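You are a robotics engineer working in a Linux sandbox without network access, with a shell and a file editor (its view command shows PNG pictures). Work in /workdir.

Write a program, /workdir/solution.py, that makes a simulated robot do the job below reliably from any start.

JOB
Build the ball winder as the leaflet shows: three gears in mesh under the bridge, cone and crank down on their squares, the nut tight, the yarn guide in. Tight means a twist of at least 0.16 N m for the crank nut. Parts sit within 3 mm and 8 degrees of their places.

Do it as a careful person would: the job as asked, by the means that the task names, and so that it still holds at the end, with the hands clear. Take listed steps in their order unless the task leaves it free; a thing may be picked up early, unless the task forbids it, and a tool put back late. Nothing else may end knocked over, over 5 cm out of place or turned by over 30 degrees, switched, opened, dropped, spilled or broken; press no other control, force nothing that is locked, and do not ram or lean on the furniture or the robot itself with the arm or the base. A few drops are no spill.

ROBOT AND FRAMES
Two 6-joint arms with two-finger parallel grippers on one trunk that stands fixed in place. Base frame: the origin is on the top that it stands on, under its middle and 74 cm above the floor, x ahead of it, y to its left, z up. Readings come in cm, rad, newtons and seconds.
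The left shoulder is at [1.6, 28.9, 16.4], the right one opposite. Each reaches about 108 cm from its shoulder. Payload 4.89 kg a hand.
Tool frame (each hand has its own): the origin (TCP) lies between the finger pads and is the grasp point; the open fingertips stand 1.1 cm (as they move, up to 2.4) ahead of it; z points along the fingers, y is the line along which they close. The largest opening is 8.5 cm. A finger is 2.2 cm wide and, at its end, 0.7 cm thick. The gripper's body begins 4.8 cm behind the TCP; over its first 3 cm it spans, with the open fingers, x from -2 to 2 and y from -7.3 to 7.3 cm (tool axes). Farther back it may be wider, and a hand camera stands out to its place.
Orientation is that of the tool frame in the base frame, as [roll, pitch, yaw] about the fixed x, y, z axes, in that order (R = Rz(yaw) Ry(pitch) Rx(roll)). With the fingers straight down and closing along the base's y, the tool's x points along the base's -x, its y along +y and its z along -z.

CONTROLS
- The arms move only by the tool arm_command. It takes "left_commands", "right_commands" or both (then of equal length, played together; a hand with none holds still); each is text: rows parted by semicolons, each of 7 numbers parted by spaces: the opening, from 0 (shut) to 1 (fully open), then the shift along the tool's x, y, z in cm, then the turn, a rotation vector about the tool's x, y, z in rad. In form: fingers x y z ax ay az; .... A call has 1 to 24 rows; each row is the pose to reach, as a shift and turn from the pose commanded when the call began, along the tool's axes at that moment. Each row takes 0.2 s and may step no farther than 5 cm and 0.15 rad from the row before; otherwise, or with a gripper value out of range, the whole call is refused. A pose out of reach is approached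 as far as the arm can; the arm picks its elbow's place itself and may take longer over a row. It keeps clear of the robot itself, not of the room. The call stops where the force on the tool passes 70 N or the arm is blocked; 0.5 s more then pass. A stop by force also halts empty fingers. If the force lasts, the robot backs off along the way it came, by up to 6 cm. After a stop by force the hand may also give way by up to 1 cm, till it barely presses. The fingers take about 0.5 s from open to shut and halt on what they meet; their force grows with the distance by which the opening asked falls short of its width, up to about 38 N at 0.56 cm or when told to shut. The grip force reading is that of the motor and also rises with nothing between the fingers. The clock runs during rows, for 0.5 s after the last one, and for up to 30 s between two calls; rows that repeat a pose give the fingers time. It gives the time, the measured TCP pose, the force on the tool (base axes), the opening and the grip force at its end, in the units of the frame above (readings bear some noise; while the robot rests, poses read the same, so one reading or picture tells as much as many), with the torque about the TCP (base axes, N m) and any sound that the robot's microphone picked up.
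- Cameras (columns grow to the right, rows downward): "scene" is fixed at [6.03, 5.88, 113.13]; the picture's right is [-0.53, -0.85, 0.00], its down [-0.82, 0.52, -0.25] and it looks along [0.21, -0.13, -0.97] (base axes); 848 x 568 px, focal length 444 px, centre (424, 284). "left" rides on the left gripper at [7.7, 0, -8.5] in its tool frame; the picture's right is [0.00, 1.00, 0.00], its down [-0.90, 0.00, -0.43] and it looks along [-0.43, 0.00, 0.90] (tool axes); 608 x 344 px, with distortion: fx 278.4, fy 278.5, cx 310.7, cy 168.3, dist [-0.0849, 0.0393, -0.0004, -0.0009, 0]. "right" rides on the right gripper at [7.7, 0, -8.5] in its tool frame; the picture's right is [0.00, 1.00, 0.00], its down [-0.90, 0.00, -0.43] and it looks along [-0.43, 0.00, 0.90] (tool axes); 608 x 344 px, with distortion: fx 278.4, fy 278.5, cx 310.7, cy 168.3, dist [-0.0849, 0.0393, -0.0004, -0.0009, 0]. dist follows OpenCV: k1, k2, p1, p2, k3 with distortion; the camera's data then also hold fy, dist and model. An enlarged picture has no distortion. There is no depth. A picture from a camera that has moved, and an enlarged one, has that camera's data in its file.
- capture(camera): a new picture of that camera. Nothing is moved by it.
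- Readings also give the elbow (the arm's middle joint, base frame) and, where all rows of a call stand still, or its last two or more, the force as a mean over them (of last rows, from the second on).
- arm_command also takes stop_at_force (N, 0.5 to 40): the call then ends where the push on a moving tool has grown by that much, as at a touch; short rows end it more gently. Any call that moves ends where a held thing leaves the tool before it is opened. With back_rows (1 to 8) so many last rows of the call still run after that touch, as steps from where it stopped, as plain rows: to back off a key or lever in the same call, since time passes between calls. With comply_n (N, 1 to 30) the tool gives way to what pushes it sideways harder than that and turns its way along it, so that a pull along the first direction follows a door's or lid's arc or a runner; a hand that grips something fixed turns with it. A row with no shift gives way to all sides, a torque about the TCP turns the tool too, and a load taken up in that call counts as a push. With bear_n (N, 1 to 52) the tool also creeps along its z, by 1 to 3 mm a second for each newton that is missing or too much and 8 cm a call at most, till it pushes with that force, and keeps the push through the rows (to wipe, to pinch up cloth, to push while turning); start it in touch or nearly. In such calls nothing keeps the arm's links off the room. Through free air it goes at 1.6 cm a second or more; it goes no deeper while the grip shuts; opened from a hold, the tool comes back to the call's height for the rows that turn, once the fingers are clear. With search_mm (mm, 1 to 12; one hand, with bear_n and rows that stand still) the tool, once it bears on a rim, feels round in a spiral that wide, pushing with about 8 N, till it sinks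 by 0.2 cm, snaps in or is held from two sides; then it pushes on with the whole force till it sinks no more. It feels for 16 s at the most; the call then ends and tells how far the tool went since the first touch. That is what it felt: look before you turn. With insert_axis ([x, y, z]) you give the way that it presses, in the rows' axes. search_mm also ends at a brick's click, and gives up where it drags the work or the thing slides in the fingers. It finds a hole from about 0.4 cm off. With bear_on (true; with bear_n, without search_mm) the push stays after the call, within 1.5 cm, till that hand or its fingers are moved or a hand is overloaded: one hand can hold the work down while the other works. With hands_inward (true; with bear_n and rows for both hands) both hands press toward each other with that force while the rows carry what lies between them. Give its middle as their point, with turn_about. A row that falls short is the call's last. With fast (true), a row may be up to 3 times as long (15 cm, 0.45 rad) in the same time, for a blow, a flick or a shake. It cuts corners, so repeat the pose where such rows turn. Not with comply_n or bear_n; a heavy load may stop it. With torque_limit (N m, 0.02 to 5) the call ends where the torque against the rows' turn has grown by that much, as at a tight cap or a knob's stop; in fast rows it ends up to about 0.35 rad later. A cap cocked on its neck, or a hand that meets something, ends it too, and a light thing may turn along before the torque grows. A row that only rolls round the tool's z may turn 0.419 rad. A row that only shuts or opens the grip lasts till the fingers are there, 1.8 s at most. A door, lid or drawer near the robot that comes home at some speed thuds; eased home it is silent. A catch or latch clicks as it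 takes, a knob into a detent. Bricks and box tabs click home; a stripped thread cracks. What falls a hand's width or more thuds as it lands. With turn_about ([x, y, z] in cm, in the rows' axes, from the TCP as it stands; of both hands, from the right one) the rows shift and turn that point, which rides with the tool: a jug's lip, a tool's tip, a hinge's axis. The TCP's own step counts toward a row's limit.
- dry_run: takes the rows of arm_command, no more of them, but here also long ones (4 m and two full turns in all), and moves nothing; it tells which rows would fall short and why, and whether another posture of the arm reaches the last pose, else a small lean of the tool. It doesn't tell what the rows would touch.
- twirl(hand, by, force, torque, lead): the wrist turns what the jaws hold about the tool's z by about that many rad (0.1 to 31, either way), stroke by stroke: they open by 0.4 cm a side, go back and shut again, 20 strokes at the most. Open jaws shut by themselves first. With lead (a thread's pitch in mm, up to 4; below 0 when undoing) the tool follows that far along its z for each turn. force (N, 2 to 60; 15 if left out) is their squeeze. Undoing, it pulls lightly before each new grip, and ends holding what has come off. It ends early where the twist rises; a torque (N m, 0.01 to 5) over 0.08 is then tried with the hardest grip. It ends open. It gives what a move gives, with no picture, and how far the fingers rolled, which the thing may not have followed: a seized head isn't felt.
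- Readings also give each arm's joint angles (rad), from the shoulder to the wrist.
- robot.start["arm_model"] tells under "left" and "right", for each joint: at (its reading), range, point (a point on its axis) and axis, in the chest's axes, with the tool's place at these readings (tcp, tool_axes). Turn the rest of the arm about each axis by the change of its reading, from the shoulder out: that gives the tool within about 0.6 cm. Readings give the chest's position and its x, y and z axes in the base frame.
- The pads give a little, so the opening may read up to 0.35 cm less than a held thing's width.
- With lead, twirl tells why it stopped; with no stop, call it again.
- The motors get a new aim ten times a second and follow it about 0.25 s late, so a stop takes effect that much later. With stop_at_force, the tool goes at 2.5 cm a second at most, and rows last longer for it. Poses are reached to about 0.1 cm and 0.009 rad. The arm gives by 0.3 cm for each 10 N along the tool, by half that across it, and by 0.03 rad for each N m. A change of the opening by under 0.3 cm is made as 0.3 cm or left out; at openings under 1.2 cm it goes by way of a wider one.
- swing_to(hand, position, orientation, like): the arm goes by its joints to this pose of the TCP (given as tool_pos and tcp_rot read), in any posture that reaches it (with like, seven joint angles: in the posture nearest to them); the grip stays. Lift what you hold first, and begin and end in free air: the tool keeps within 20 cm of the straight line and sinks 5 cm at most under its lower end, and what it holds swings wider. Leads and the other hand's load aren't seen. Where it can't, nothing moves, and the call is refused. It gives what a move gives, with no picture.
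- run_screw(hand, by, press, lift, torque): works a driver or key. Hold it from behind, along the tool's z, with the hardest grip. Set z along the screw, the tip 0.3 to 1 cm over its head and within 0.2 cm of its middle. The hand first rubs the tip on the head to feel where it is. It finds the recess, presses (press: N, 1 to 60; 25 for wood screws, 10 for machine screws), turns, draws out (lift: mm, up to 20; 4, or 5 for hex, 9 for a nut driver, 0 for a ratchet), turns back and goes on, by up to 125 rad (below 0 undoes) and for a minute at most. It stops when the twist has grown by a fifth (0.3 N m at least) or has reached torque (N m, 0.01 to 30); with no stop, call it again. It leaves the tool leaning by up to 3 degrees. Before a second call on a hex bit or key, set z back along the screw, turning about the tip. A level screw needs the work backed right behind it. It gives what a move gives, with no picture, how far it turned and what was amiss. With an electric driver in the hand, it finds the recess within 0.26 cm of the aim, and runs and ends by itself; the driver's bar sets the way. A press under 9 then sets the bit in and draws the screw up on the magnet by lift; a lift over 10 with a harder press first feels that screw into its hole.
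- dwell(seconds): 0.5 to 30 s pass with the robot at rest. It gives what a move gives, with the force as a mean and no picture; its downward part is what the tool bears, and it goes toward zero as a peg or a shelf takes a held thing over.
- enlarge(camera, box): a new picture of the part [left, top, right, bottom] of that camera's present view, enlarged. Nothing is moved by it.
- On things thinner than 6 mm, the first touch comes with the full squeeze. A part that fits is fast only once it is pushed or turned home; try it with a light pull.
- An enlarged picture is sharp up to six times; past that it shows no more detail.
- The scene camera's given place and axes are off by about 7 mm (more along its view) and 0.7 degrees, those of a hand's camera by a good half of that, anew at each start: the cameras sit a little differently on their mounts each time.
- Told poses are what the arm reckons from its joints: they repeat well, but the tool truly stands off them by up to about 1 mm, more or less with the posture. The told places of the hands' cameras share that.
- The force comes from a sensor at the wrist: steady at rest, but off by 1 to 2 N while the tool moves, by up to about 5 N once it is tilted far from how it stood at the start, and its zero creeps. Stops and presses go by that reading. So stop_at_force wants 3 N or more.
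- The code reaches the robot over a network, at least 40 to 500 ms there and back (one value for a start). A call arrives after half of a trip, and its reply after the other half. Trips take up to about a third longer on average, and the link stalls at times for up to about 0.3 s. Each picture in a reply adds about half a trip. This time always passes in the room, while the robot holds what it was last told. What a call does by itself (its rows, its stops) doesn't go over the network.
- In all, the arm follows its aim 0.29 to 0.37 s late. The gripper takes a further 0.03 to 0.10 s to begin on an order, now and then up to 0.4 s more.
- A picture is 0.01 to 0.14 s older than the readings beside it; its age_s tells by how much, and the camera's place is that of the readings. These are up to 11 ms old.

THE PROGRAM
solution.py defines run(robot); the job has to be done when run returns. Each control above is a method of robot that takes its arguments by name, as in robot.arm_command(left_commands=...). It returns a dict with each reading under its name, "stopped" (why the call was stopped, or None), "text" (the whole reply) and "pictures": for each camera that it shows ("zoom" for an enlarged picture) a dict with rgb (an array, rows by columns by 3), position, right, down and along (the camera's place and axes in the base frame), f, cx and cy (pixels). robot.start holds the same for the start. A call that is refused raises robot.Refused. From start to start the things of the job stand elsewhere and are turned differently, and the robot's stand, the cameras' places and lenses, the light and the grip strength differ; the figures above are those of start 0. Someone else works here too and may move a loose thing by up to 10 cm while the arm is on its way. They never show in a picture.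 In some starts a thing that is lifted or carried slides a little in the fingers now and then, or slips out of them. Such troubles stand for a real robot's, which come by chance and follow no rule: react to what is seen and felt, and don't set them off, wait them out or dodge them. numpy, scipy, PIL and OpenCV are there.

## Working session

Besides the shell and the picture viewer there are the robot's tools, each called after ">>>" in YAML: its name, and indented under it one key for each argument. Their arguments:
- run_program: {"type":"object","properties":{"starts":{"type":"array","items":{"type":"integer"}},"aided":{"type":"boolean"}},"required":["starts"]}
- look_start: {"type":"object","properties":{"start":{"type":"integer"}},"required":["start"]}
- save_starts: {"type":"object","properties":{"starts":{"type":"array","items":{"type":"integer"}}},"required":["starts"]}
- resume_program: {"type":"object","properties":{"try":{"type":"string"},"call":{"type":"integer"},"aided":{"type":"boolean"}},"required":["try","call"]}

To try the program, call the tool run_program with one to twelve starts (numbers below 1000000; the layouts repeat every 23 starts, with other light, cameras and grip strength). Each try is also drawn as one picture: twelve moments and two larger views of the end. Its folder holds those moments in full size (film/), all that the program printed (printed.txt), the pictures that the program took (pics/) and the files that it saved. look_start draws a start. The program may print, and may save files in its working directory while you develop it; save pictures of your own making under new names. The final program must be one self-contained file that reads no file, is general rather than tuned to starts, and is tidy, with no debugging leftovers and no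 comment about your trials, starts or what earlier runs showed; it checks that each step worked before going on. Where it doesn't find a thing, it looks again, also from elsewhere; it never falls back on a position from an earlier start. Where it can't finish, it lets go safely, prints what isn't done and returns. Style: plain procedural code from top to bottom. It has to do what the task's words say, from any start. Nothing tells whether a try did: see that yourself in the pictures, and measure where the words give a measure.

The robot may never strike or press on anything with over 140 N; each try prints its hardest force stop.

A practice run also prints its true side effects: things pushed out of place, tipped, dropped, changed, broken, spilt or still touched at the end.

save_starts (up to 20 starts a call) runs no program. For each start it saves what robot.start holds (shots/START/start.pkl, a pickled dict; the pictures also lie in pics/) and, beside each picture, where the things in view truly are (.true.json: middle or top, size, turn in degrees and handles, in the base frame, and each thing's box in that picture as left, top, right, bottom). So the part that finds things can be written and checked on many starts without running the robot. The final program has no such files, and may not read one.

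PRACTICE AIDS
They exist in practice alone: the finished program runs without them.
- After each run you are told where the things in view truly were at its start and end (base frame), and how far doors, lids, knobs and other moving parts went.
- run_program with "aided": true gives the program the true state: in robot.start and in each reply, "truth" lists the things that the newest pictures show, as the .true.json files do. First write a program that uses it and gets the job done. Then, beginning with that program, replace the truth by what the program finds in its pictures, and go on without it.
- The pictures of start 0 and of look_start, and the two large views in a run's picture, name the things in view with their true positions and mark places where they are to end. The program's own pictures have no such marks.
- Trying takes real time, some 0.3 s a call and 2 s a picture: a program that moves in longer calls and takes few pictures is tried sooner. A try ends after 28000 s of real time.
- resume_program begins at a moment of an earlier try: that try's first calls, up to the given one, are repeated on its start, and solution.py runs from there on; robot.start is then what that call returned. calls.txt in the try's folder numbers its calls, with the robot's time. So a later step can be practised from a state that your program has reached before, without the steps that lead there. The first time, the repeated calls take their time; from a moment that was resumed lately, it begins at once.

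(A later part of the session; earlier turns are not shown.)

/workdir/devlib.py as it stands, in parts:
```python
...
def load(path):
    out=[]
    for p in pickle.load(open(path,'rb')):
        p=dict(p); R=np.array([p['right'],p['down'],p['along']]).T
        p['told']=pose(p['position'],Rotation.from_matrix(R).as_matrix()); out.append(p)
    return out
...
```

```bash
cd /workdir && cat tab.py && python3 tab.py && python3 - <<'E'
import pickle,json
s=pickle.load(open('shots/0/start.pkl','rb'))
print([ (k,type(v).__name__) for k,v in s.items()])
print(json.dumps(s['arm_model'],indent=0)[:3500] if not isinstance(s['arm_model'],str) else s['arm_model'])
print({k:(v if k!='rgb' else v.shape) for k,v in s['pictures']['left'].items()})
E
ls shots/0 shots/0/pics; cat shots/0/pics/*scene.true.json | head -c 3000
```

```text
import json,pickle,glob
import numpy as np
names=["winder project board","winder base","gear bridge","large gear","idler gear","small gear","winding cone","winder crank","crank nut","yarn guide","ball winder leaflet"]
D={}
for s in range(23):
    T={}
    for f in glob.glob(f'shots/{s}/pics/*.true.json'):
        for t in json.load(open(f))['things']: T[t['name']]=t
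    D[s]=T
alln=set(n for T in D.values() for n in T)
print(alln)
for n in names:
    print(n)
    for s in D:
        t=D[s].get(n)
        print('  ',s, None if t is None else (t['centre'],t['size'],t['yaw'],t['tilt'],t['foot_top_z'], {k:v for k,v in t.items() if k not in ('name','centre','size','yaw','tilt','foot_top_z','box')}))
for s in D:
    d=pickle.load(open(f'shots/{s}/start.pkl','rb'))
    p=d['pictures']['scene']
    print(s,p['position'],p['along'],p['f'],p['rgb'].shape,d['left_tool_pos'],d['right_tool_pos'],d['chest position'],d['pictures']['left']['f'])
{'idler gear', 'winder crank', 'winder base', 'ball winder leaflet', 'large gear', 'yarn guide', 'small gear', 'winder project board', 'gear bridge', 'winding cone', 'crank nut'}
winder project board
   0 ([35.7, -3.0, 1.4], [82.0, 32.0, 2.7], -90.0, 0, [0.0, 2.7], {})
   1 ([30.7, -3.0, 1.4], [82.0, 32.0, 2.7], -90.0, 0, [0.0, 2.7], {})
   2 ([30.7, 2.0, 1.4], [82.0, 32.0, 2.7], -90.0, 0, [0.0, 2.7], {})
   3 ([30.7, 2.0, 1.4], [82.0, 32.0, 2.7], -90.0, 0, [0.0, 2.7], {})
   4 ([30.7, 2.0, 1.4], [82.0, 32.0, 2.7], -90.0, 0, [0.0, 2.7], {})
   5 ([30.7, 2.0, 1.4], [82.0, 32.0, 2.7], -90.0, 0, [0.0, 2.7], {})
   6 None
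   7 ([35.7, -3.0, 1.4], [82.0, 32.0, 2.7], -90.0, 0, [0.0, 2.7], {})
   8 ([35.7, -3.0, 1.4], [82.0, 32.0, 2.7], -90.0, 0, [0.0, 2.7], {})
   9 ([30.7, 2.0, 1.4], [82.0, 32.0, 2.7], -90.0, 0, [0.0, 2.7], {})
   10 ([35.7, -3.0, 1.4], [82.0, 32.0, 2.7], -90.0, 0, [0.0, 2.7], {})
   11 ([35.7, -3.0, 1.4], [82.0, 32.0, 2.7], -90.0, 0, [0.0, 2.7], {})
   12 ([30.7, 2.0, 1.4], [82.0, 32.0, 2.7], -90.0, 0, [0.0, 2.7], {})
   13 ([35.7, -3.0, 1.4], [82.0, 32.0, 2.7], -90.0, 0, [0.0, 2.7], {})
   14 ([30.7, 2.0, 1.4], [82.0, 32.0, 2.7], -90.0, 0, [0.0, 2.7], {})
   15 ([30.7, 2.0, 1.4], [82.0, 32.0, 2.7], -90.0, 0, [0.0, 2.7], {})
   16 ([35.7, 2.0, 1.4], [82.0, 32.0, 2.7], -90.0, 0, [0.0, 2.7], {})
   17 None
   18 ([35.7, 2.0, 1.4], [82.0, 32.0, 2.7], -90.0, 0, [0.0, 2.7], {})
   19 None
   20 ([30.7, 2.0, 1.4], [82.0, 32.0, 2.7], -90.0, 0, [0.0, 2.7], {})
   21 ([30.7, 2.0, 1.4], [82.0, 32.0, 2.7], -90.0, 0, [0.0, 2.7], {})
   22 ([35.7, -3.0, 1.4], [82.0, 32.0, 2.7], -90.0, 0, [0.0, 2.7], {})
winder base
   0 ([27.7, -3.0, 4.7], [26.0, 9.6, 7.6], -90.0, 0, [0.9, 8.5], {})
   1 None
   2 None
   3 ([22.7, 2.0, 4.7], [26.0, 9.6, 7.6], -90.0, 0, [0.9, 8.5], {})
   4 None
   5 ([22.7, 2.0, 4.7], [26.0, 9.6, 7.6], -90.0, 0, [0.9, 8.5], {})
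   6 None
   7 None
   8 ([27.7, -3.0, 4.7], [26.0, 9.6, 7.6], -90.0, 0, [0.9, 8.5], {})
   9 ([22.7, 2.0, 4.7], [26.0, 9.6, 7.6], -90.0, 0, [0.9, 8.5], {})
   10 ([27.7, -3.0, 4.7], [26.0, 9.6, 7.6], -90.0, 0, [0.9, 8.5], {})
   11 None
   12 ([22.7, 2.0, 4.7], [26.0, 9.6, 7.6], -90.0, 0, [0.9, 8.5], {})
   13 ([27.7, -3.0, 4.7], [26.0, 9.6, 7.6], -90.0, 0, [0.9, 8.5], {})
   14 None
   15 ([22.7, 2.0, 4.7], [26.0, 9.6, 7.6], -90.0, 0, [0.9, 8.5], {})
   16 ([27.7, 2.0, 4.7], [26.0, 9.6, 7.6], -90.0, 0, [0.9, 8.5], {})
   17 None
   18 None
   19 None
   20 ([22.7, 2.0, 4.7], [26.0, 9.6, 7.6], -90.0, 0, [0.9, 8.5], {})
   21 ([22.7, 2.0, 4.7], [26.0, 9.6, 7.6], -90.0, 0, [0.9, 8.5], {})
   22 ([27.7, -3.0, 4.7], [26.0, 9.6, 7.6], -90.0, 0, [0.9, 8.5], {})
gear bridge
   0 ([39.2, -2.9, 2.2], [21.3, 3.8, 0.9], -90.0, 0, [1.7, 2.6], {})
   1 ([34.2, -3.0, 2.2], [21.3, 3.8, 0.9], -90.0, 0, [1.7, 2.6], {})
   2 ([34.2, 2.0, 2.2], [21.3, 3.8, 0.9], -90.0, 0, [1.7, 2.6], {})
   3 ([34.2, 2.0, 2.2], [21.3, 3.8, 0.9], -90.0, 0, [1.7, 2.6], {})
   4 ([34.2, 2.0, 2.2], [21.3, 3.8, 0.9], -90.0, 0, [1.7, 2.6], {})
   5 ([34.2, 2.0, 2.2], [21.3, 3.8, 0.9], -90.0, 0, [1.7, 2.6], {})
   6 ([34.2, 2.0, 2.2], [21.3, 3.8, 0.9], -90.0, 0, [1.7, 2.6], {})
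   7 ([39.2, -3.0, 2.2], [21.3, 3.8, 0.9], -90.0, 0, [1.7, 2.6], {})
   8 ([39.2, -3.0, 2.2], [21.3, 3.8, 0.9], -90.0, 0, [1.7, 2.6], {})
   9 ([34.2, 2.0, 2.2], [21.3, 3.8, 0.9], -90.0, 0, [1.7, 2.6], {})
   10 ([39.2, -2.9, 2.2], [21.3, 3.8, 0.9], -90.0, 0, [1.7, 2.6], {})
   11 ([39.2, -3.0, 2.2], [21.3, 3.8, 0.9], -90.0, 0, [1.7, 2.6], {})
   12 ([34.2, 2.0, 2.2], [21.3, 3.8, 0.9], -90.0, 0, [1.7, 2.6], {})
   13 ([39.2, -2.9, 2.2], [21.3, 3.8, 0.9], -90.0, 0, [1.7, 2.6], {})
   14 ([34.2, 2.0, 2.2], [21.3, 3.8, 0.9], -90.0, 0, [1.7, 2.6], {})
   15 ([34.2, 2.0, 2.2], [21.3, 3.8, 0.9], -90.0, 0, [1.7, 2.6], {})
   16 ([39.2, 2.0, 2.2], [21.3, 3.8, 0.9], -90.0, 0, [1.7, 2.6], {})
   17 ([34.2, 2.0, 2.2], [21.3, 3.8, 0.9], -90.0, 0, [1.7, 2.6], {})
   18 ([39.2, 2.0, 2.2], [21.3, 3.8, 0.9], -90.0, 0, [1.7, 2.6], {})
   19 ([34.2, 2.0, 2.2], [21.3, 3.8, 0.9], -90.0, 0, [1.7, 2.6], {})
   20 ([34.2, 2.0, 2.2], [21.3, 3.8, 0.9], -90.0, 0, [1.7, 2.6], {})
   21 ([34.2, 2.0, 2.2], [21.3, 3.8, 0.9], -90.0, 0, [1.7, 2.6], {})
   22 ([39.2, -3.0, 2.2], [21.3, 3.8, 0.9], -90.0, 0, [1.7, 2.6], {})
large gear
   0 ([16.7, 22.2, 2.9], [7.7, 7.7, 4.8], -145.0, 8, [-0.2, 6.0], {})
   1 ([23.3, 23.1, 3.3], [7.7, 7.7, 4.8], -158.0, 0, [0.9, 5.7], {})
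   2 ([12.1, 27.9, 2.9], [7.7, 7.7, 4.8], -152.0, 8, [-0.2, 6.1], {})
   3 ([17.7, 26.8, 3.3], [7.7, 7.7, 4.8], -124.0, 0, [0.9, 5.7], {})
   4 None
   5 ([20.1, 37.1, 3.3], [7.7, 7.7, 4.8], 142.0, 0, [0.9, 5.7], {})
   6 ([17.5, 24.8, 3.3], [7.7, 7.7, 4.8], -15.0, 0, [0.9, 5.7], {})
   7 ([21.9, 17.6, 3.3], [7.7, 7.7, 4.8], -96.0, 0, [0.9, 5.7], {})
   8 ([29.8, 29.0, 3.3], [7.7, 7.7, 4.8], -148.0, 0, [0.9, 5.7], {})
   9 ([22.2, 34.4, 3.3], [7.7, 7.7, 4.8], -3.0, 0, [0.9, 5.7], {})
   10 ([13.0, 8.4, 2.4], [7.7, 7.7, 4.8], 25.0, 0, [0.0, 4.8], {})
   11 ([17.2, 18.6, 3.0], [7.7, 7.7, 4.8], 1.0, 9, [0.0, 5.9], {})
   12 ([21.1, 37.8, 3.3], [7.7, 7.7, 4.8], -163.0, 0, [0.9, 5.7], {})
   13 ([21.3, 25.0, 3.3], [7.7, 7.7, 4.8], 175.0, 0, [0.9, 5.7], {})
   14 ([17.9, 26.5, 3.3], [7.7, 7.7, 4.8], -1.0, 0, [0.9, 5.7], {})
   15 ([20.6, 35.2, 3.3], [7.7, 7.7, 4.8], -163.0, 0, [0.9, 5.7], {})
   16 ([17.8, 22.6, 3.0], [7.7, 7.7, 4.8], -175.0, 10, [0.0, 6.1], {})
   17 ([20.4, 33.7, 3.3], [7.7, 7.7, 4.8], -139.0, 0, [0.9, 5.7], {})
   18 ([28.3, 38.9, 3.3], [7.7, 7.7, 4.8], -74.0, 0, [0.9, 5.7], {})
   19 ([20.7, 37.9, 3.3], [7.7, 7.7, 4.8], -131.0, 0, [0.9, 5.7], {})
   20 ([22.5, 39.7, 3.3], [7.7, 7.7, 4.8], -90.0, 0, [0.9, 5.7], {})
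   21 ([11.9, -4.3, 2.9], [7.7, 7.7, 4.8], 83.0, 8, [-0.1, 5.9], {})
   22 ([16.0, 25.0, 2.9], [7.7, 7.7, 4.8], -30.0, 7, [-0.2, 5.9], {})
idler gear
   0 ([36.9, 32.2, 2.1], [5.9, 5.9, 2.4], 68.0, 0, [0.9, 3.3], {})
   1 ([34.2, 34.5, 2.1], [5.9, 5.9, 2.4], -52.0, 0, [0.9, 3.3], {})
   2 ([31.2, 30.1, 2.1], [5.9, 5.9, 2.4], -28.0, 0, [0.9, 3.3], {})
   3 ([31.8, 31.6, 2.1], [5.9, 5.9, 2.4], 6.0, 0, [0.9, 3.3], {})
   4 ([32.8, 31.6, 2.1], [5.9, 5.9, 2.4], -150.0, 0, [0.9, 3.3], {})
   5 ([32.3, 38.7, 2.1], [5.9, 5.9, 2.4], -126.0, 0, [0.9, 3.3], {})
   6 None
   7 ([34.7, 34.3, 2.1], [5.9, 5.9, 2.4], -95.0, 0, [0.9, 3.3], {})
   8 ([43.8, 25.5, 2.1], [5.9, 5.9, 2.4], 45.0, 0, [0.9, 3.3], {})
   9 ([31.1, 34.8, 2.1], [5.9, 5.9, 2.4], 3.0, 0, [0.9, 3.3], {})
   10 ([37.4, 31.7, 2.1], [5.9, 5.9, 2.4], 123.0, 0, [0.9, 3.3], {})
   11 ([36.4, 28.4, 2.1], [5.9, 5.9, 2.4], -61.0, 0, [0.9, 3.3], {})
   12 ([30.7, 35.6, 2.1], [5.9, 5.9, 2.4], 104.0, 0, [0.9, 3.3], {})
   13 ([34.4, 30.8, 2.1], [5.9, 5.9, 2.4], 71.0, 0, [0.9, 3.3], {})
   14 ([30.8, 30.5, 2.1], [5.9, 5.9, 2.4], 158.0, 0, [0.9, 3.3], {})
   15 ([36.5, 34.4, 2.1], [5.9, 5.9, 2.4], -137.0, 0, [0.9, 3.3], {})
   16 ([38.6, 39.9, 2.1], [5.9, 5.9, 2.4], -176.0, 0, [0.9, 3.3], {})
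   17 ([35.2, 27.0, 2.1], [5.9, 5.9, 2.4], 98.0, 0, [0.9, 3.3], {})
   18 ([43.0, 29.7, 2.1], [5.9, 5.9, 2.4], -81.0, 0, [0.9, 3.3], {})
   19 ([31.6, 31.6, 2.1], [5.9, 5.9, 2.4], 17.0, 0, [0.9, 3.3], {})
   20 ([38.4, 31.6, 2.1], [5.9, 5.9, 2.4], -65.0, 0, [0.9, 3.3], {})
   21 ([29.9, 38.8, 2.1], [5.9, 5.9, 2.4], 39.0, 0, [0.9, 3.3], {})
   22 ([36.8, 30.0, 2.1], [5.9, 5.9, 2.4], 37.0, 0, [0.9, 3.3], {})
small gear
   0 ([38.9, 14.9, 3.3], [3.5, 3.4, 4.8], -53.0, 0, [0.9, 5.7], {})
   1 ([40.3, 3.4, 3.3], [3.5, 3.4, 4.8], -161.0, 0, [0.9, 5.7], {})
   2 ([42.9, 3.3, 3.3], [3.5, 3.4, 4.8], 25.0, 0, [0.9, 5.7], {})
   3 ([42.6, 0.6, 3.3], [3.5, 3.4, 4.8], 25.0, 0, [0.9, 5.7], {})
   4 ([37.2, 21.2, 3.3], [3.5, 3.4, 4.8], -61.0, 0, [0.9, 5.7], {})
   5 ([33.6, 17.4, 3.3], [3.5, 3.4, 4.8], -118.0, 0, [0.9, 5.7], {})
   6 ([40.1, 19.5, 3.3], [3.5, 3.4, 4.8], -78.0, 0, [0.9, 5.7], {})
   7 ([44.5, 15.9, 3.3], [3.5, 3.4, 4.8], 3.0, 0, [0.9, 5.7], {})
   8 ([48.8, 2.2, 3.3], [3.5, 3.4, 4.8], 123.0, 0, [0.9, 5.7], {})
   9 ([41.0, 13.5, 3.3], [3.5, 3.4, 4.8], -144.0, 0, [0.9, 5.7], {})
   10 ([44.8, -0.8, 3.3], [3.5, 3.4, 4.8], -156.0, 0, [0.9, 5.7], {})
   11 ([44.3, 14.1, 3.3], [3.5, 3.4, 4.8], -21.0, 0, [0.9, 5.7], {})
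   12 ([35.9, 23.9, 3.3], [3.5, 3.4, 4.8], 47.0, 0, [0.9, 5.7], {})
   13 ([36.6, 17.8, 3.3], [3.5, 3.4, 4.8], -23.0, 0, [0.9, 5.7], {})
   14 ([42.4, 6.1, 3.3], [3.5, 3.4, 4.8], 171.0, 0, [0.9, 5.7], {})
   15 ([30.6, 18.9, 3.3], [3.5, 3.4, 4.8], -162.0, 0, [0.9, 5.7], {})
   16 ([49.0, 2.0, 3.3], [3.5, 3.4, 4.8], 119.0, 0, [0.9, 5.7], {})
   17 ([31.9, 17.9, 3.3], [3.5, 3.4, 4.8], -87.0, 0, [0.9, 5.7], {})
   18 ([47.5, -2.6, 3.3], [3.5, 3.4, 4.8], 27.0, 0, [0.9, 5.7], {})
   19 ([41.5, 13.1, 3.3], [3.5, 3.4, 4.8], -95.0, 0, [0.9, 5.7], {})
   20 ([42.1, 12.0, 3.3], [3.5, 3.4, 4.8], 170.0, 0, [0.9, 5.7], {})
   21 ([33.4, 21.7, 3.3], [3.5, 3.4, 4.8], -6.0, 0, [0.9, 5.7], {})
   22 ([40.7, 13.5, 3.3], [3.5, 3.4, 4.8], -34.0, 0, [0.9, 5.7], {})
winding cone
   0 ([45.6, -21.3, 4.9], [8.0, 8.0, 8.0], -108.0, 0, [0.9, 8.9], {})
   1 ([33.6, -21.2, 4.9], [8.0, 8.0, 8.0], -78.0, 0, [0.9, 8.9], {})
   2 ([31.5, -20.0, 4.9], [8.0, 8.0, 8.0], -54.0, 0, [0.9, 8.9], {})
   3 ([32.7, -19.3, 4.9], [8.0, 8.0, 8.0], 70.0, 0, [0.9, 8.9], {})
   4 ([36.8, -17.3, 4.9], [8.0, 8.0, 8.0], -114.0, 0, [0.9, 8.9], {})
   5 ([37.8, -15.8, 4.9], [8.0, 8.0, 8.0], -95.0, 0, [0.9, 8.9], {})
   6 ([34.2, -19.9, 4.9], [8.0, 8.0, 8.0], 60.0, 0, [0.9, 8.9], {})
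   7 ([37.0, -25.0, 4.9], [8.0, 8.0, 8.0], -13.0, 0, [0.9, 8.9], {})
   8 ([42.2, -23.0, 4.9], [8.0, 8.0, 8.0], 177.0, 0, [0.9, 8.9], {})
   9 ([37.9, -18.8, 4.9], [8.0, 8.0, 8.0], 110.0, 0, [0.9, 8.9], {})
   10 ([33.7, -24.0, 4.9], [8.0, 8.0, 8.0], -90.0, 0, [0.9, 8.9], {})
   11 ([45.3, -24.1, 4.9], [8.0, 8.0, 8.0], -173.0, 0, [0.9, 8.9], {})
   12 ([40.5, -16.9, 4.9], [8.0, 8.0, 8.0], -99.0, 0, [0.9, 8.9], {})
   13 ([42.2, -24.9, 4.9], [8.0, 8.0, 8.0], 146.0, 0, [0.9, 8.9], {})
   14 ([34.6, -19.6, 4.9], [8.0, 8.0, 8.0], -134.0, 0, [0.9, 8.9], {})
   15 ([35.5, -18.8, 4.9], [8.0, 8.0, 8.0], -135.0, 0, [0.9, 8.9], {})
   16 ([43.3, -18.1, 4.9], [8.0, 8.0, 8.0], 139.0, 0, [0.9, 8.9], {})
   17 ([35.6, -20.1, 4.9], [8.0, 8.0, 8.0], -152.0, 0, [0.9, 8.9], {})
   18 ([42.5, -17.1, 4.9], [8.0, 8.0, 8.0], -153.0, 0, [0.9, 8.9], {})
   19 ([35.0, -17.6, 4.9], [8.0, 8.0, 8.0], -97.0, 0, [0.9, 8.9], {})
   20 ([29.8, -16.9, 4.9], [8.0, 8.0, 8.0], 99.0, 0, [0.9, 8.9], {})
   21 ([28.7, -19.0, 4.9], [8.0, 8.0, 8.0], -90.0, 0, [0.9, 8.9], {})
   22 ([33.7, -24.0, 4.9], [8.0, 8.0, 8.0], -90.0, 0, [0.9, 8.9], {})
winder crank
   0 ([18.0, -32.6, 2.8], [7.4, 2.6, 4.4], -50.0, 11, [0.0, 5.6], {})
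   1 ([11.8, -7.8, 2.2], [7.4, 2.6, 4.4], 62.0, 0, [0.0, 4.4], {})
   2 ([12.5, -23.6, 2.8], [7.4, 2.6, 4.4], -135.0, 10, [0.0, 5.5], {})
   3 ([13.0, 11.4, 2.6], [7.4, 2.6, 4.4], -89.0, 27, [0.0, 5.1], {})
   4 None
   5 ([10.7, -24.3, 2.2], [7.4, 2.6, 4.4], 32.0, 0, [0.0, 4.4], {})
   6 None
   7 ([27.2, -39.5, 3.1], [7.4, 2.6, 4.4], 12.0, 0, [0.9, 5.3], {})
   8 ([30.1, -42.6, 3.1], [7.4, 2.6, 4.4], -55.0, 0, [0.9, 5.3], {})
   9 ([25.2, -18.0, 3.1], [7.4, 2.6, 4.4], 21.0, 0, [0.9, 5.3], {})
   10 ([22.9, -31.5, 3.1], [7.4, 2.6, 4.4], -149.0, 0, [0.9, 5.3], {})
   11 None
   12 ([22.7, -41.0, 2.5], [7.4, 2.6, 4.4], -175.0, 24, [0.0, 5.1], {})
   13 ([15.8, -27.2, 2.2], [7.4, 2.6, 4.4], 47.0, 0, [0.0, 4.4], {})
   14 ([11.4, -13.7, 2.7], [7.4, 2.6, 4.4], 22.0, 7, [0.0, 5.4], {})
   15 ([18.7, -25.4, 3.6], [7.4, 2.6, 4.4], -131.0, 8, [0.9, 6.3], {})
   16 ([15.6, -8.8, 2.2], [7.4, 2.6, 4.4], -27.0, 0, [0.0, 4.4], {})
   17 None
   18 ([28.1, -39.6, 3.1], [7.4, 2.6, 4.4], 87.0, 0, [0.9, 5.3], {})
   19 ([20.0, -19.8, 3.4], [7.4, 2.6, 4.4], 2.0, 19, [0.9, 5.9], {})
   20 ([12.9, 0.5, 2.7], [7.4, 2.6, 4.4], 103.0, 15, [0.0, 5.4], {})
   21 ([16.3, -36.2, 3.1], [7.4, 2.6, 4.4], -94.0, 0, [0.9, 5.3], {})
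   22 ([18.0, -28.5, 2.8], [7.4, 2.6, 4.4], -20.0, 10, [0.0, 5.7], {})
crank nut
   0 ([11.9, -3.3, 1.0], [2.8, 2.8, 1.9], -32.0, 0, [0.0, 1.9], {})
   1 ([23.7, -32.0, 1.9], [2.8, 2.8, 1.9], 77.0, 0, [0.9, 2.8], {})
   2 ([13.0, -17.0, 1.0], [2.8, 2.8, 1.9], -61.0, 0, [0.0, 1.9], {})
   3 ([21.3, -35.0, 1.9], [2.8, 2.8, 1.9], 88.0, 0, [0.9, 2.8], {})
   4 ([20.5, -35.9, 1.9], [2.8, 2.8, 1.9], -138.0, 0, [0.9, 2.8], {})
   5 ([24.9, -28.7, 1.9], [2.8, 2.8, 1.9], -117.0, 0, [0.9, 2.8], {})
   6 ([18.6, -40.2, 1.3], [2.8, 2.8, 1.9], -50.0, 45, [-0.8, 3.3], {})
   7 ([17.9, -36.9, 1.0], [2.8, 2.8, 1.9], 144.0, 0, [0.0, 1.9], {})
   8 ([10.0, -5.6, 1.0], [2.8, 2.8, 1.9], 66.0, 0, [0.0, 1.9], {})
   9 ([15.3, -30.1, 1.9], [2.8, 2.8, 1.9], 1.0, 0, [0.9, 2.8], {})
   10 ([16.9, -18.9, 1.4], [2.8, 2.8, 1.9], -95.0, 90, [-0.6, 3.3], {})
   11 ([13.1, -1.2, 1.0], [2.8, 2.8, 1.9], 77.0, 0, [0.0, 1.9], {})
   12 ([24.2, -31.3, 1.9], [2.8, 2.8, 1.9], -45.0, 0, [0.9, 2.8], {})
   13 ([22.8, -34.4, 1.9], [2.8, 2.8, 1.9], -29.0, 0, [0.9, 2.8], {})
   14 ([18.7, -42.2, 1.4], [2.8, 2.8, 1.9], -2.0, 90, [-0.6, 3.3], {})
   15 ([19.8, -34.9, 1.9], [2.8, 2.8, 1.9], 35.0, 0, [0.9, 2.8], {})
   16 ([24.4, -14.1, 1.9], [2.8, 2.8, 1.9], -70.0, 0, [0.9, 2.8], {})
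   17 ([25.9, -37.4, 1.9], [2.8, 2.8, 1.9], 85.0, 0, [0.9, 2.8], {})
   18 ([29.4, -27.2, 1.9], [2.8, 2.8, 1.9], -104.0, 0, [0.9, 2.8], {})
   19 ([23.6, -28.3, 1.9], [2.8, 2.8, 1.9], 56.0, 0, [0.9, 2.8], {})
   20 None
   21 ([24.7, -29.7, 1.9], [2.8, 2.8, 1.9], 73.0, 0, [0.9, 2.8], {})
   22 ([28.6, -41.4, 1.9], [2.8, 2.8, 1.9], -66.0, 0, [0.9, 2.8], {})
yarn guide
   0 ([33.7, -34.0, 6.5], [2.1, 1.2, 10.4], -90.0, 0, [1.3, 11.7], {})
   1 ([28.7, -34.0, 6.5], [2.1, 1.2, 10.4], -90.0, 0, [1.3, 11.7], {})
   2 ([28.7, -29.0, 6.5], [2.1, 1.2, 10.4], -90.0, 0, [1.3, 11.7], {})
   3 ([28.7, -29.0, 6.5], [2.1, 1.2, 10.4], -90.0, 0, [1.3, 11.7], {})
   4 ([28.7, -29.0, 6.5], [2.1, 1.2, 10.4], -90.0, 0, [1.3, 11.7], {})
   5 ([28.7, -29.0, 6.5], [2.1, 1.2, 10.4], -90.0, 0, [1.3, 11.7], {})
   6 ([28.7, -29.0, 6.5], [2.1, 1.2, 10.4], -90.0, 0, [1.3, 11.7], {})
   7 ([33.7, -34.0, 6.5], [2.1, 1.2, 10.4], -90.0, 0, [1.3, 11.7], {})
   8 ([33.7, -34.0, 6.5], [2.1, 1.2, 10.4], -90.0, 0, [1.3, 11.7], {})
   9 ([28.7, -29.0, 6.5], [2.1, 1.2, 10.4], -90.0, 0, [1.3, 11.7], {})
   10 ([33.7, -34.0, 6.5], [2.1, 1.2, 10.4], -90.0, 0, [1.3, 11.7], {})
   11 ([33.7, -34.0, 6.5], [2.1, 1.2, 10.4], -90.0, 0, [1.3, 11.7], {})
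   12 ([28.7, -29.0, 6.5], [2.1, 1.2, 10.4], -90.0, 0, [1.3, 11.7], {})
   13 ([33.7, -34.0, 6.5], [2.1, 1.2, 10.4], -90.0, 0, [1.3, 11.7], {})
   14 ([28.7, -29.0, 6.5], [2.1, 1.2, 10.4], -90.0, 0, [1.3, 11.7], {})
   15 ([28.7, -29.0, 6.5], [2.1, 1.2, 10.4], -90.0, 0, [1.3, 11.7], {})
   16 ([33.7, -29.0, 6.5], [2.1, 1.2, 10.4], -90.0, 0, [1.3, 11.7], {})
   17 ([28.7, -29.0, 6.5], [2.1, 1.2, 10.4], -90.0, 0, [1.3, 11.7], {})
   18 ([33.7, -29.0, 6.5], [2.1, 1.2, 10.4], -90.0, 0, [1.3, 11.7], {})
   19 ([28.7, -29.0, 6.5], [2.1, 1.2, 10.4], -90.0, 0, [1.3, 11.7], {})
   20 ([28.7, -29.0, 6.5], [2.1, 1.2, 10.4], -90.0, 0, [1.3, 11.7], {})
   21 ([28.7, -29.0, 6.5], [2.1, 1.2, 10.4], -90.0, 0, [1.3, 11.7], {})
   22 ([33.7, -34.0, 6.5], [2.1, 1.2, 10.4], -90.0, 0, [1.3, 11.7], {})
ball winder leaflet
   0 ([63.5, -3.0, 13.3], [42.0, 19.3, 26.5], -90.0, 0, [0.0, 26.5], {})
   1 ([58.5, -3.0, 13.3], [42.0, 19.3, 26.5], -90.0, 0, [0.0, 26.5], {})
   2 ([58.2, 1.2, 13.3], [42.0, 19.3, 26.5], -89.0, 0, [0.0, 26.5], {})
   3 ([58.2, 3.9, 13.3], [42.0, 19.3, 26.5], -91.0, 0, [0.0, 26.5], {})
   4 ([58.5, 2.0, 13.3], [42.0, 19.3, 26.5], -90.0, 0, [0.0, 26.5], {})
   5 ([58.1, 0.6, 13.3], [42.0, 19.3, 26.5], -89.0, 0, [0.0, 26.5], {})
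   6 ([58.5, 2.0, 13.3], [42.0, 19.3, 26.5], -90.0, 0, [0.0, 26.5], {})
   7 ([63.2, -7.6, 13.3], [42.0, 19.3, 26.5], -90.0, 0, [0.0, 26.5], {})
   8 ([63.5, -3.0, 13.3], [42.0, 19.3, 26.5], -90.0, 0, [0.0, 26.5], {})
   9 ([58.5, 2.0, 13.3], [42.0, 19.3, 26.5], -90.0, 0, [0.0, 26.5], {})
   10 ([63.3, 1.9, 13.3], [42.0, 19.3, 26.5], -91.0, 0, [0.0, 26.5], {})
   11 ([63.5, -3.0, 13.3], [42.0, 19.3, 26.5], -90.0, 0, [0.0, 26.5], {})
   12 ([58.5, 2.0, 13.3], [42.0, 19.3, 26.5], -90.0, 0, [0.0, 26.5], {})
   13 ([63.0, -4.9, 13.3], [42.0, 19.3, 26.5], -90.0, 0, [0.0, 26.5], {})
   14 ([58.1, -0.5, 13.3], [42.0, 19.3, 26.5], -90.0, 0, [0.0, 26.5], {})
   15 ([58.5, 2.0, 13.3], [42.0, 19.3, 26.5], -90.0, 0, [0.0, 26.5], {})
   16 ([63.5, 2.0, 13.3], [42.0, 19.3, 26.5], -90.0, 0, [0.0, 26.5], {})
   17 ([58.5, 2.0, 13.3], [42.0, 19.3, 26.5], -90.0, 0, [0.0, 26.5], {})
   18 ([63.5, 2.0, 13.3], [42.0, 19.3, 26.5], -90.0, 0, [0.0, 26.5], {})
   19 ([58.5, 2.0, 13.3], [42.0, 19.3, 26.5], -90.0, 0, [0.0, 26.5], {})
   20 ([58.5, 2.0, 13.3], [42.0, 19.3, 26.5], -90.0, 0, [0.0, 26.5], {})
   21 ([58.5, 2.0, 13.3], [42.0, 19.3, 26.5], -90.0, 0, [0.0, 26.5], {})
   22 ([63.5, -3.0, 13.3], [42.0, 19.3, 26.5], -90.0, 0, [0.0, 26.5], {})
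0 [  6.03   5.88 113.13] [ 0.2073 -0.1308 -0.9695] 444.0 (568, 848, 3) [54.99, 11.22, 33.21] [67.48, -36.16, 28.88] [0.02, -0.01, 16.39] 278.4
1 [  5.83 -13.51 108.28] [ 0.2678  0.1021 -0.9581] 644.6 (568, 848, 3) [54.55, 12.96, 32.55] [54.55, -36.23, 30.13] [-0.0, 0.01, 16.41] 278.4
2 [  1.34  -3.6  113.45] [ 2.303e-01  8.000e-04 -9.731e-01] 562.0 (568, 848, 3) [54.53, 12.94, 33.23] [61.06, -39.15, 29.9] [-0.01, -0.01, 16.4] 278.4
3 [ -44.57 -127.34  112.28] [ 0.4313  0.6916 -0.5794] 780.3 (568, 848, 3) [54.11, 14.81, 28.0] [62.93, -38.38, 34.61] [0.0, 0.0, 16.39] 278.4
4 [ -4.88 -71.77  63.16] [ 0.3282  0.7359 -0.5922] 673.3 (568, 848, 3) [51.72, 30.32, 33.08] [52.68, -19.22, 32.97] [0.01, 0.02, 16.4] 278.4
5 [  5.52  27.54 103.19] [ 0.2401 -0.3107 -0.9197] 564.3 (568, 848, 3) [51.85, 21.42, 25.72] [60.33, -22.38, 29.6] [0.0, -0.02, 16.38] 278.4
6 [ -30.4  -139.84   99.06] [ 0.3398  0.7813 -0.5236] 780.3 (568, 848, 3) [61.82, 24.9, 26.79] [64.45, -23.71, 29.83] [0.0, 0.01, 16.4] 278.4
7 [ 12.09 -25.7  101.1 ] [ 0.1551  0.2791 -0.9476] 538.5 (568, 848, 3) [58.11, 16.61, 34.09] [55.19, -29.05, 26.75] [-0.01, 0.0, 16.4] 278.4
8 [  9.9    0.57 103.65] [ 0.2262 -0.0717 -0.9714] 696.3 (568, 848, 3) [54.7, 12.35, 28.46] [50.18, -25.13, 29.68] [0.01, -0.0, 16.4] 278.4
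9 [ -5.45   0.72 101.21] [ 0.3825  0.0443 -0.9229] 632.7 (568, 848, 3) [60.41, 27.88, 26.55] [53.6, -16.6, 25.8] [0.01, 0.0, 16.41] 278.4
10 [ -0.44   7.28 106.97] [ 0.2433 -0.0825 -0.9664] 546.6 (568, 848, 3) [55.95, 4.11, 27.38] [47.16, -42.96, 25.25] [-0.0, 0.01, 16.39] 278.4
11 [ -6.98   2.37 108.64] [ 0.3403 -0.1023 -0.9348] 507.3 (568, 848, 3) [59.42, 18.73, 30.46] [62.33, -42.15, 29.57] [-0.01, -0.0, 16.4] 278.4
12 [  1.11 -18.38 114.09] [ 0.2201  0.3038 -0.9269] 490.2 (568, 848, 3) [62.67, 44.2, 31.76] [46.63, -9.02, 35.48] [0.0, 0.03, 16.4] 278.4
13 [ -2.66   9.72 106.79] [ 0.3156 -0.1275 -0.9403] 502.1 (568, 848, 3) [54.33, 14.02, 25.0] [61.62, -37.81, 27.83] [0.0, 0.02, 16.39] 278.4
14 [  6.72  12.41 104.95] [ 0.2485 -0.2093 -0.9458] 591.0 (568, 848, 3) [52.61, 19.44, 35.36] [57.44, -25.79, 29.82] [-0.01, 0.0, 16.38] 278.4
15 [  5.95  25.78 103.07] [ 0.2266 -0.2696 -0.9359] 672.2 (568, 848, 3) [54.31, 29.44, 33.93] [53.98, -15.27, 27.3] [0.02, 0.01, 16.4] 278.4
16 [  1.06   1.62 109.12] [ 0.2693 -0.0064 -0.963 ] 588.7 (568, 848, 3) [54.39, 13.74, 29.69] [62.3, -28.38, 26.19] [-0.01, 0.01, 16.4] 278.4
17 [ -22.92 -126.43  114.08] [ 0.3226  0.7342 -0.5974] 780.3 (568, 848, 3) [56.76, 20.13, 35.91] [59.15, -23.3, 26.49] [0.01, 0.01, 16.39] 278.4
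18 [ -13.59 -102.82   79.66] [ 0.322   0.7709 -0.5496] 780.3 (568, 848, 3) [61.39, 23.22, 25.13] [51.1, -23.14, 34.39] [0.0, 0.02, 16.39] 278.4
19 [ -0.67  -1.81 105.15] [ 0.3148  0.1133 -0.9424] 531.4 (568, 848, 3) [64.41, 23.69, 29.33] [63.98, -25.06, 28.51] [-0.0, -0.02, 16.41] 278.4
20 [-9.73  1.08 83.42] [ 0.4108  0.071  -0.909 ] 371.5 (568, 848, 3) [52.07, 20.87, 28.45] [62.67, -26.04, 32.8] [0.01, -0.0, 16.39] 278.4
21 [ -67.85 -169.21  139.3 ] [ 0.4463  0.7013 -0.5558] 780.3 (568, 848, 3) [54.08, 14.88, 31.0] [63.55, -43.51, 25.53] [0.0, -0.01, 16.4] 278.4
22 [  5.     4.54 104.92] [ 0.1642 -0.1007 -0.9813] 454.7 (568, 848, 3) [54.64, 12.77, 26.22] [47.8, -29.38, 35.24] [0.01, -0.01, 16.38] 278.4
[('stopped', 'NoneType'), ('text', 'str'), ('time', 'float'), ('left_tool_pos', 'list'), ('left_tcp_rot', 'list'), ('left_ft_force', 'list'), ('left_moment', 'list'), ('left_width', 'float'), ('left_grasp_force', 'float'), ('left_joint angles', 'list'), ('left_elbow', 'list'), ('right_tool_pos', 'list'), ('right_tcp_rot', 'list'), ('right_ft_force', 'list'), ('right_moment', 'list'), ('right_width', 'float'), ('right_grasp_force', 'float'), ('right_joint angles', 'list'), ('right_elbow', 'list'), ('chest position', 'list'), ('chest axes', 'list'), ('pictures', 'dict'), ('arm_model', 'dict')]
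{
"left": {
"at": [
0.32725,
0.16842,
0.0,
1.42489,
1.59244,
1.57062,
0.32847
],
"range": [
[
-2.96706,
2.96706
],
[
-1.65806,
1.95477
],
[
0.0,
0.0
],
[
0.03491,
2.86234
],
[
-1.15192,
4.76475
],
[
-2.96706,
2.96706
],
[
-3.05433,
3.05433
]
],
"point": [
[
6.0,
42.0,
0.0
],
[
1.56,
28.93,
0.0
],
[
1.56,
28.93,
0.0
],
[
12.52,
39.05,
41.9
],
[
49.63,
26.45,
41.02
],
[
45.55,
14.42,
41.02
],
[
55.01,
11.21,
31.02
]
],
"axis": [
[
0.0,
0.0,
-1.0
],
[
0.3215,
0.9469,
0.0
],
[
0.0,
0.0,
0.0
],
[
0.3215,
0.9469,
0.0
],
[
-0.3215,
-0.9469,
0.0
],
[
0.9469,
-0.3215,
-0.0007
],
[
0.0007,
0.0,
1.0
]
],
"slides": [
false,
false,
false,
false,
false,
false,
false
],
"tcp": [
55.0,
11.21,
16.81
],
"tool_axes": [
[
-1.0,
-0.0012,
0.0007
],
[
-0.0012,
1.0,
0.0
],
[
-0.0007,
0.0,
-1.0
]
]
},
"right": {
"at": [
-0.12357,
0.26826,
0.0,
1.41284,
1.68302,
1.57324,
-0.12392
],
"range": [
[
-2.96706,
2.96706
],
[
-1.65806,
1.95477
],
[
0.0,
0.0
],
[
0.03491,
2.86234
],
[
-1.15192,
4.76475
],
[
-2.96706,
2.96706
],
[
-3.05433,
3.05433
]
],
"point": [
[
6.0,
-42.0,
0.0
],
[
7.7,
-28.31,
0.0
],
[
7.7,
-28.31,
0.0
],
[
17.27,
-42.69,
40.98
],
[
55.93,
-47.49,
36.67
],
[
57.5,
-34.89,
36.67
],
[
67.44,
-36.15,
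26.68
]
],
"axis": [
[
0.0,
0.0,
1.0
],
[
0.1232,
0.9924,
0.0
],
[
0.0,
0.0,
0.0
],
[
0.1232,
0.9924,
0.0
],
[
-0.1232,
-0.9924,
0.0
],
[
-0.9924,
0.1232,
-0.0019
],
[
0.0016,
-0.0026,
-1.0
]
],
"slides": [
false,
false,
false,
false,
false,
false,
false
],
"tcp": [
67.46,
-36.19,
12.48
],
"tool_axes": [
[
-1.0,
-0.0005,
-0.0016
],
[
-0.0004,
1.0,
-0.0026
],
[
0.0016,
-0.0026,
-1.0
]
]
}
}
{'position': array([47.34, 11.21, 41.76]), 'right': array([-0.0016,  1.    , -0.0016]), 'down': array([0.9028, 0.0022, 0.43  ]), 'along': array([ 4.300e-01, -7.000e-04, -9.028e-01]), 'f': 278.4, 'cx': 310.7, 'cy': 168.3, 'fy': 278.5, 'dist': array([-0.0849,  0.0393, -0.0004, -0.0009,  0.    ]), 'model': 'radial', 'age_s': 0.109, 'rgb': (344, 608, 3)}
shots/0:
pics
start.pkl

shots/0/pics:
000_left.json
000_left.png
000_left.true.json
000_right.json
000_right.png
000_right.true.json
000_scene.json
000_scene.png
000_scene.true.json
{"time_s": 0.0, "things": [{"name": "large gear", "centre": [16.7, 22.2, 2.9], "size": [7.7, 7.7, 4.8], "yaw": -145.0, "tilt": 8, "foot_top_z": [-0.2, 6.0], "box": [328, 384, 360, 417]}, {"name": "idler gear", "centre": [36.9, 32.2, 2.1], "size": [5.9, 5.9, 2.4], "yaw": 68.0, "tilt": 0, "foot_top_z": [0.9, 3.3], "box": [258, 342, 283, 366]}, {"name": "small gear", "centre": [38.9, 14.9, 3.3], "size": [3.5, 3.4, 4.8], "yaw": -53.0, "tilt": 0, "foot_top_z": [0.9, 5.7], "box": [319, 304, 333, 317]}, {"name": "gear bridge", "centre": [39.2, -2.9, 2.2], "size": [21.3, 3.8, 0.9], "yaw": -90.0, "tilt": 0, "foot_top_z": [1.7, 2.6], "box": [346, 247, 422, 301]}, {"name": "winding cone", "centre": [45.6, -21.3, 4.9], "size": [8.0, 8.0, 8.0], "yaw": -108.0, "tilt": 0, "foot_top_z": [0.9, 8.9], "box": [415, 203, 445, 235]}, {"name": "winder crank", "centre": [18.0, -32.6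, 2.8], "size": [7.4, 2.6, 4.4], "yaw": -50.0, "tilt": 11, "foot_top_z": [0.0, 5.6], "box": [513, 266, 532, 295]}, {"name": "yarn guide", "centre": [33.7, -34.0, 6.5], "size": [2.1, 1.2, 10.4], "yaw": -90.0, "tilt": 0, "foot_top_z": [1.3, 11.7], "box": [491, 215, 502, 232]}, {"name": "crank nut", "centre": [11.9, -3.3, 1.0], "size": [2.8, 2.8, 1.9], "yaw": -32.0, "tilt": 0, "foot_top_z": [0.0, 1.9], "box": [436, 356, 448, 367]}, {"name": "ball winder leaflet", "centre": [63.5, -3.0, 13.3], "size": [42.0, 19.3, 26.5], "yaw": -90.0, "tilt": 0, "foot_top_z": [0.0, 26.5], "box": [252, 92, 422, 271]}, {"name": "winder project board", "centre": [35.7, -3.0, 1.4], "size": [82.0, 32.0, 2.7], "yaw": -90.0, "tilt": 0, "foot_top_z": [0.0, 2.7], "box": [225, 165, 543, 425]}, {"name": "winder base", "centre": [27.7, -3.0, 4.7], "size": [26.0, 9.6, 7.6], "yaw": -90.0, "tilt": 0, "foot_top_z": [0.9, 8.5], "box": [355, 269, 460, 352]}]}
```

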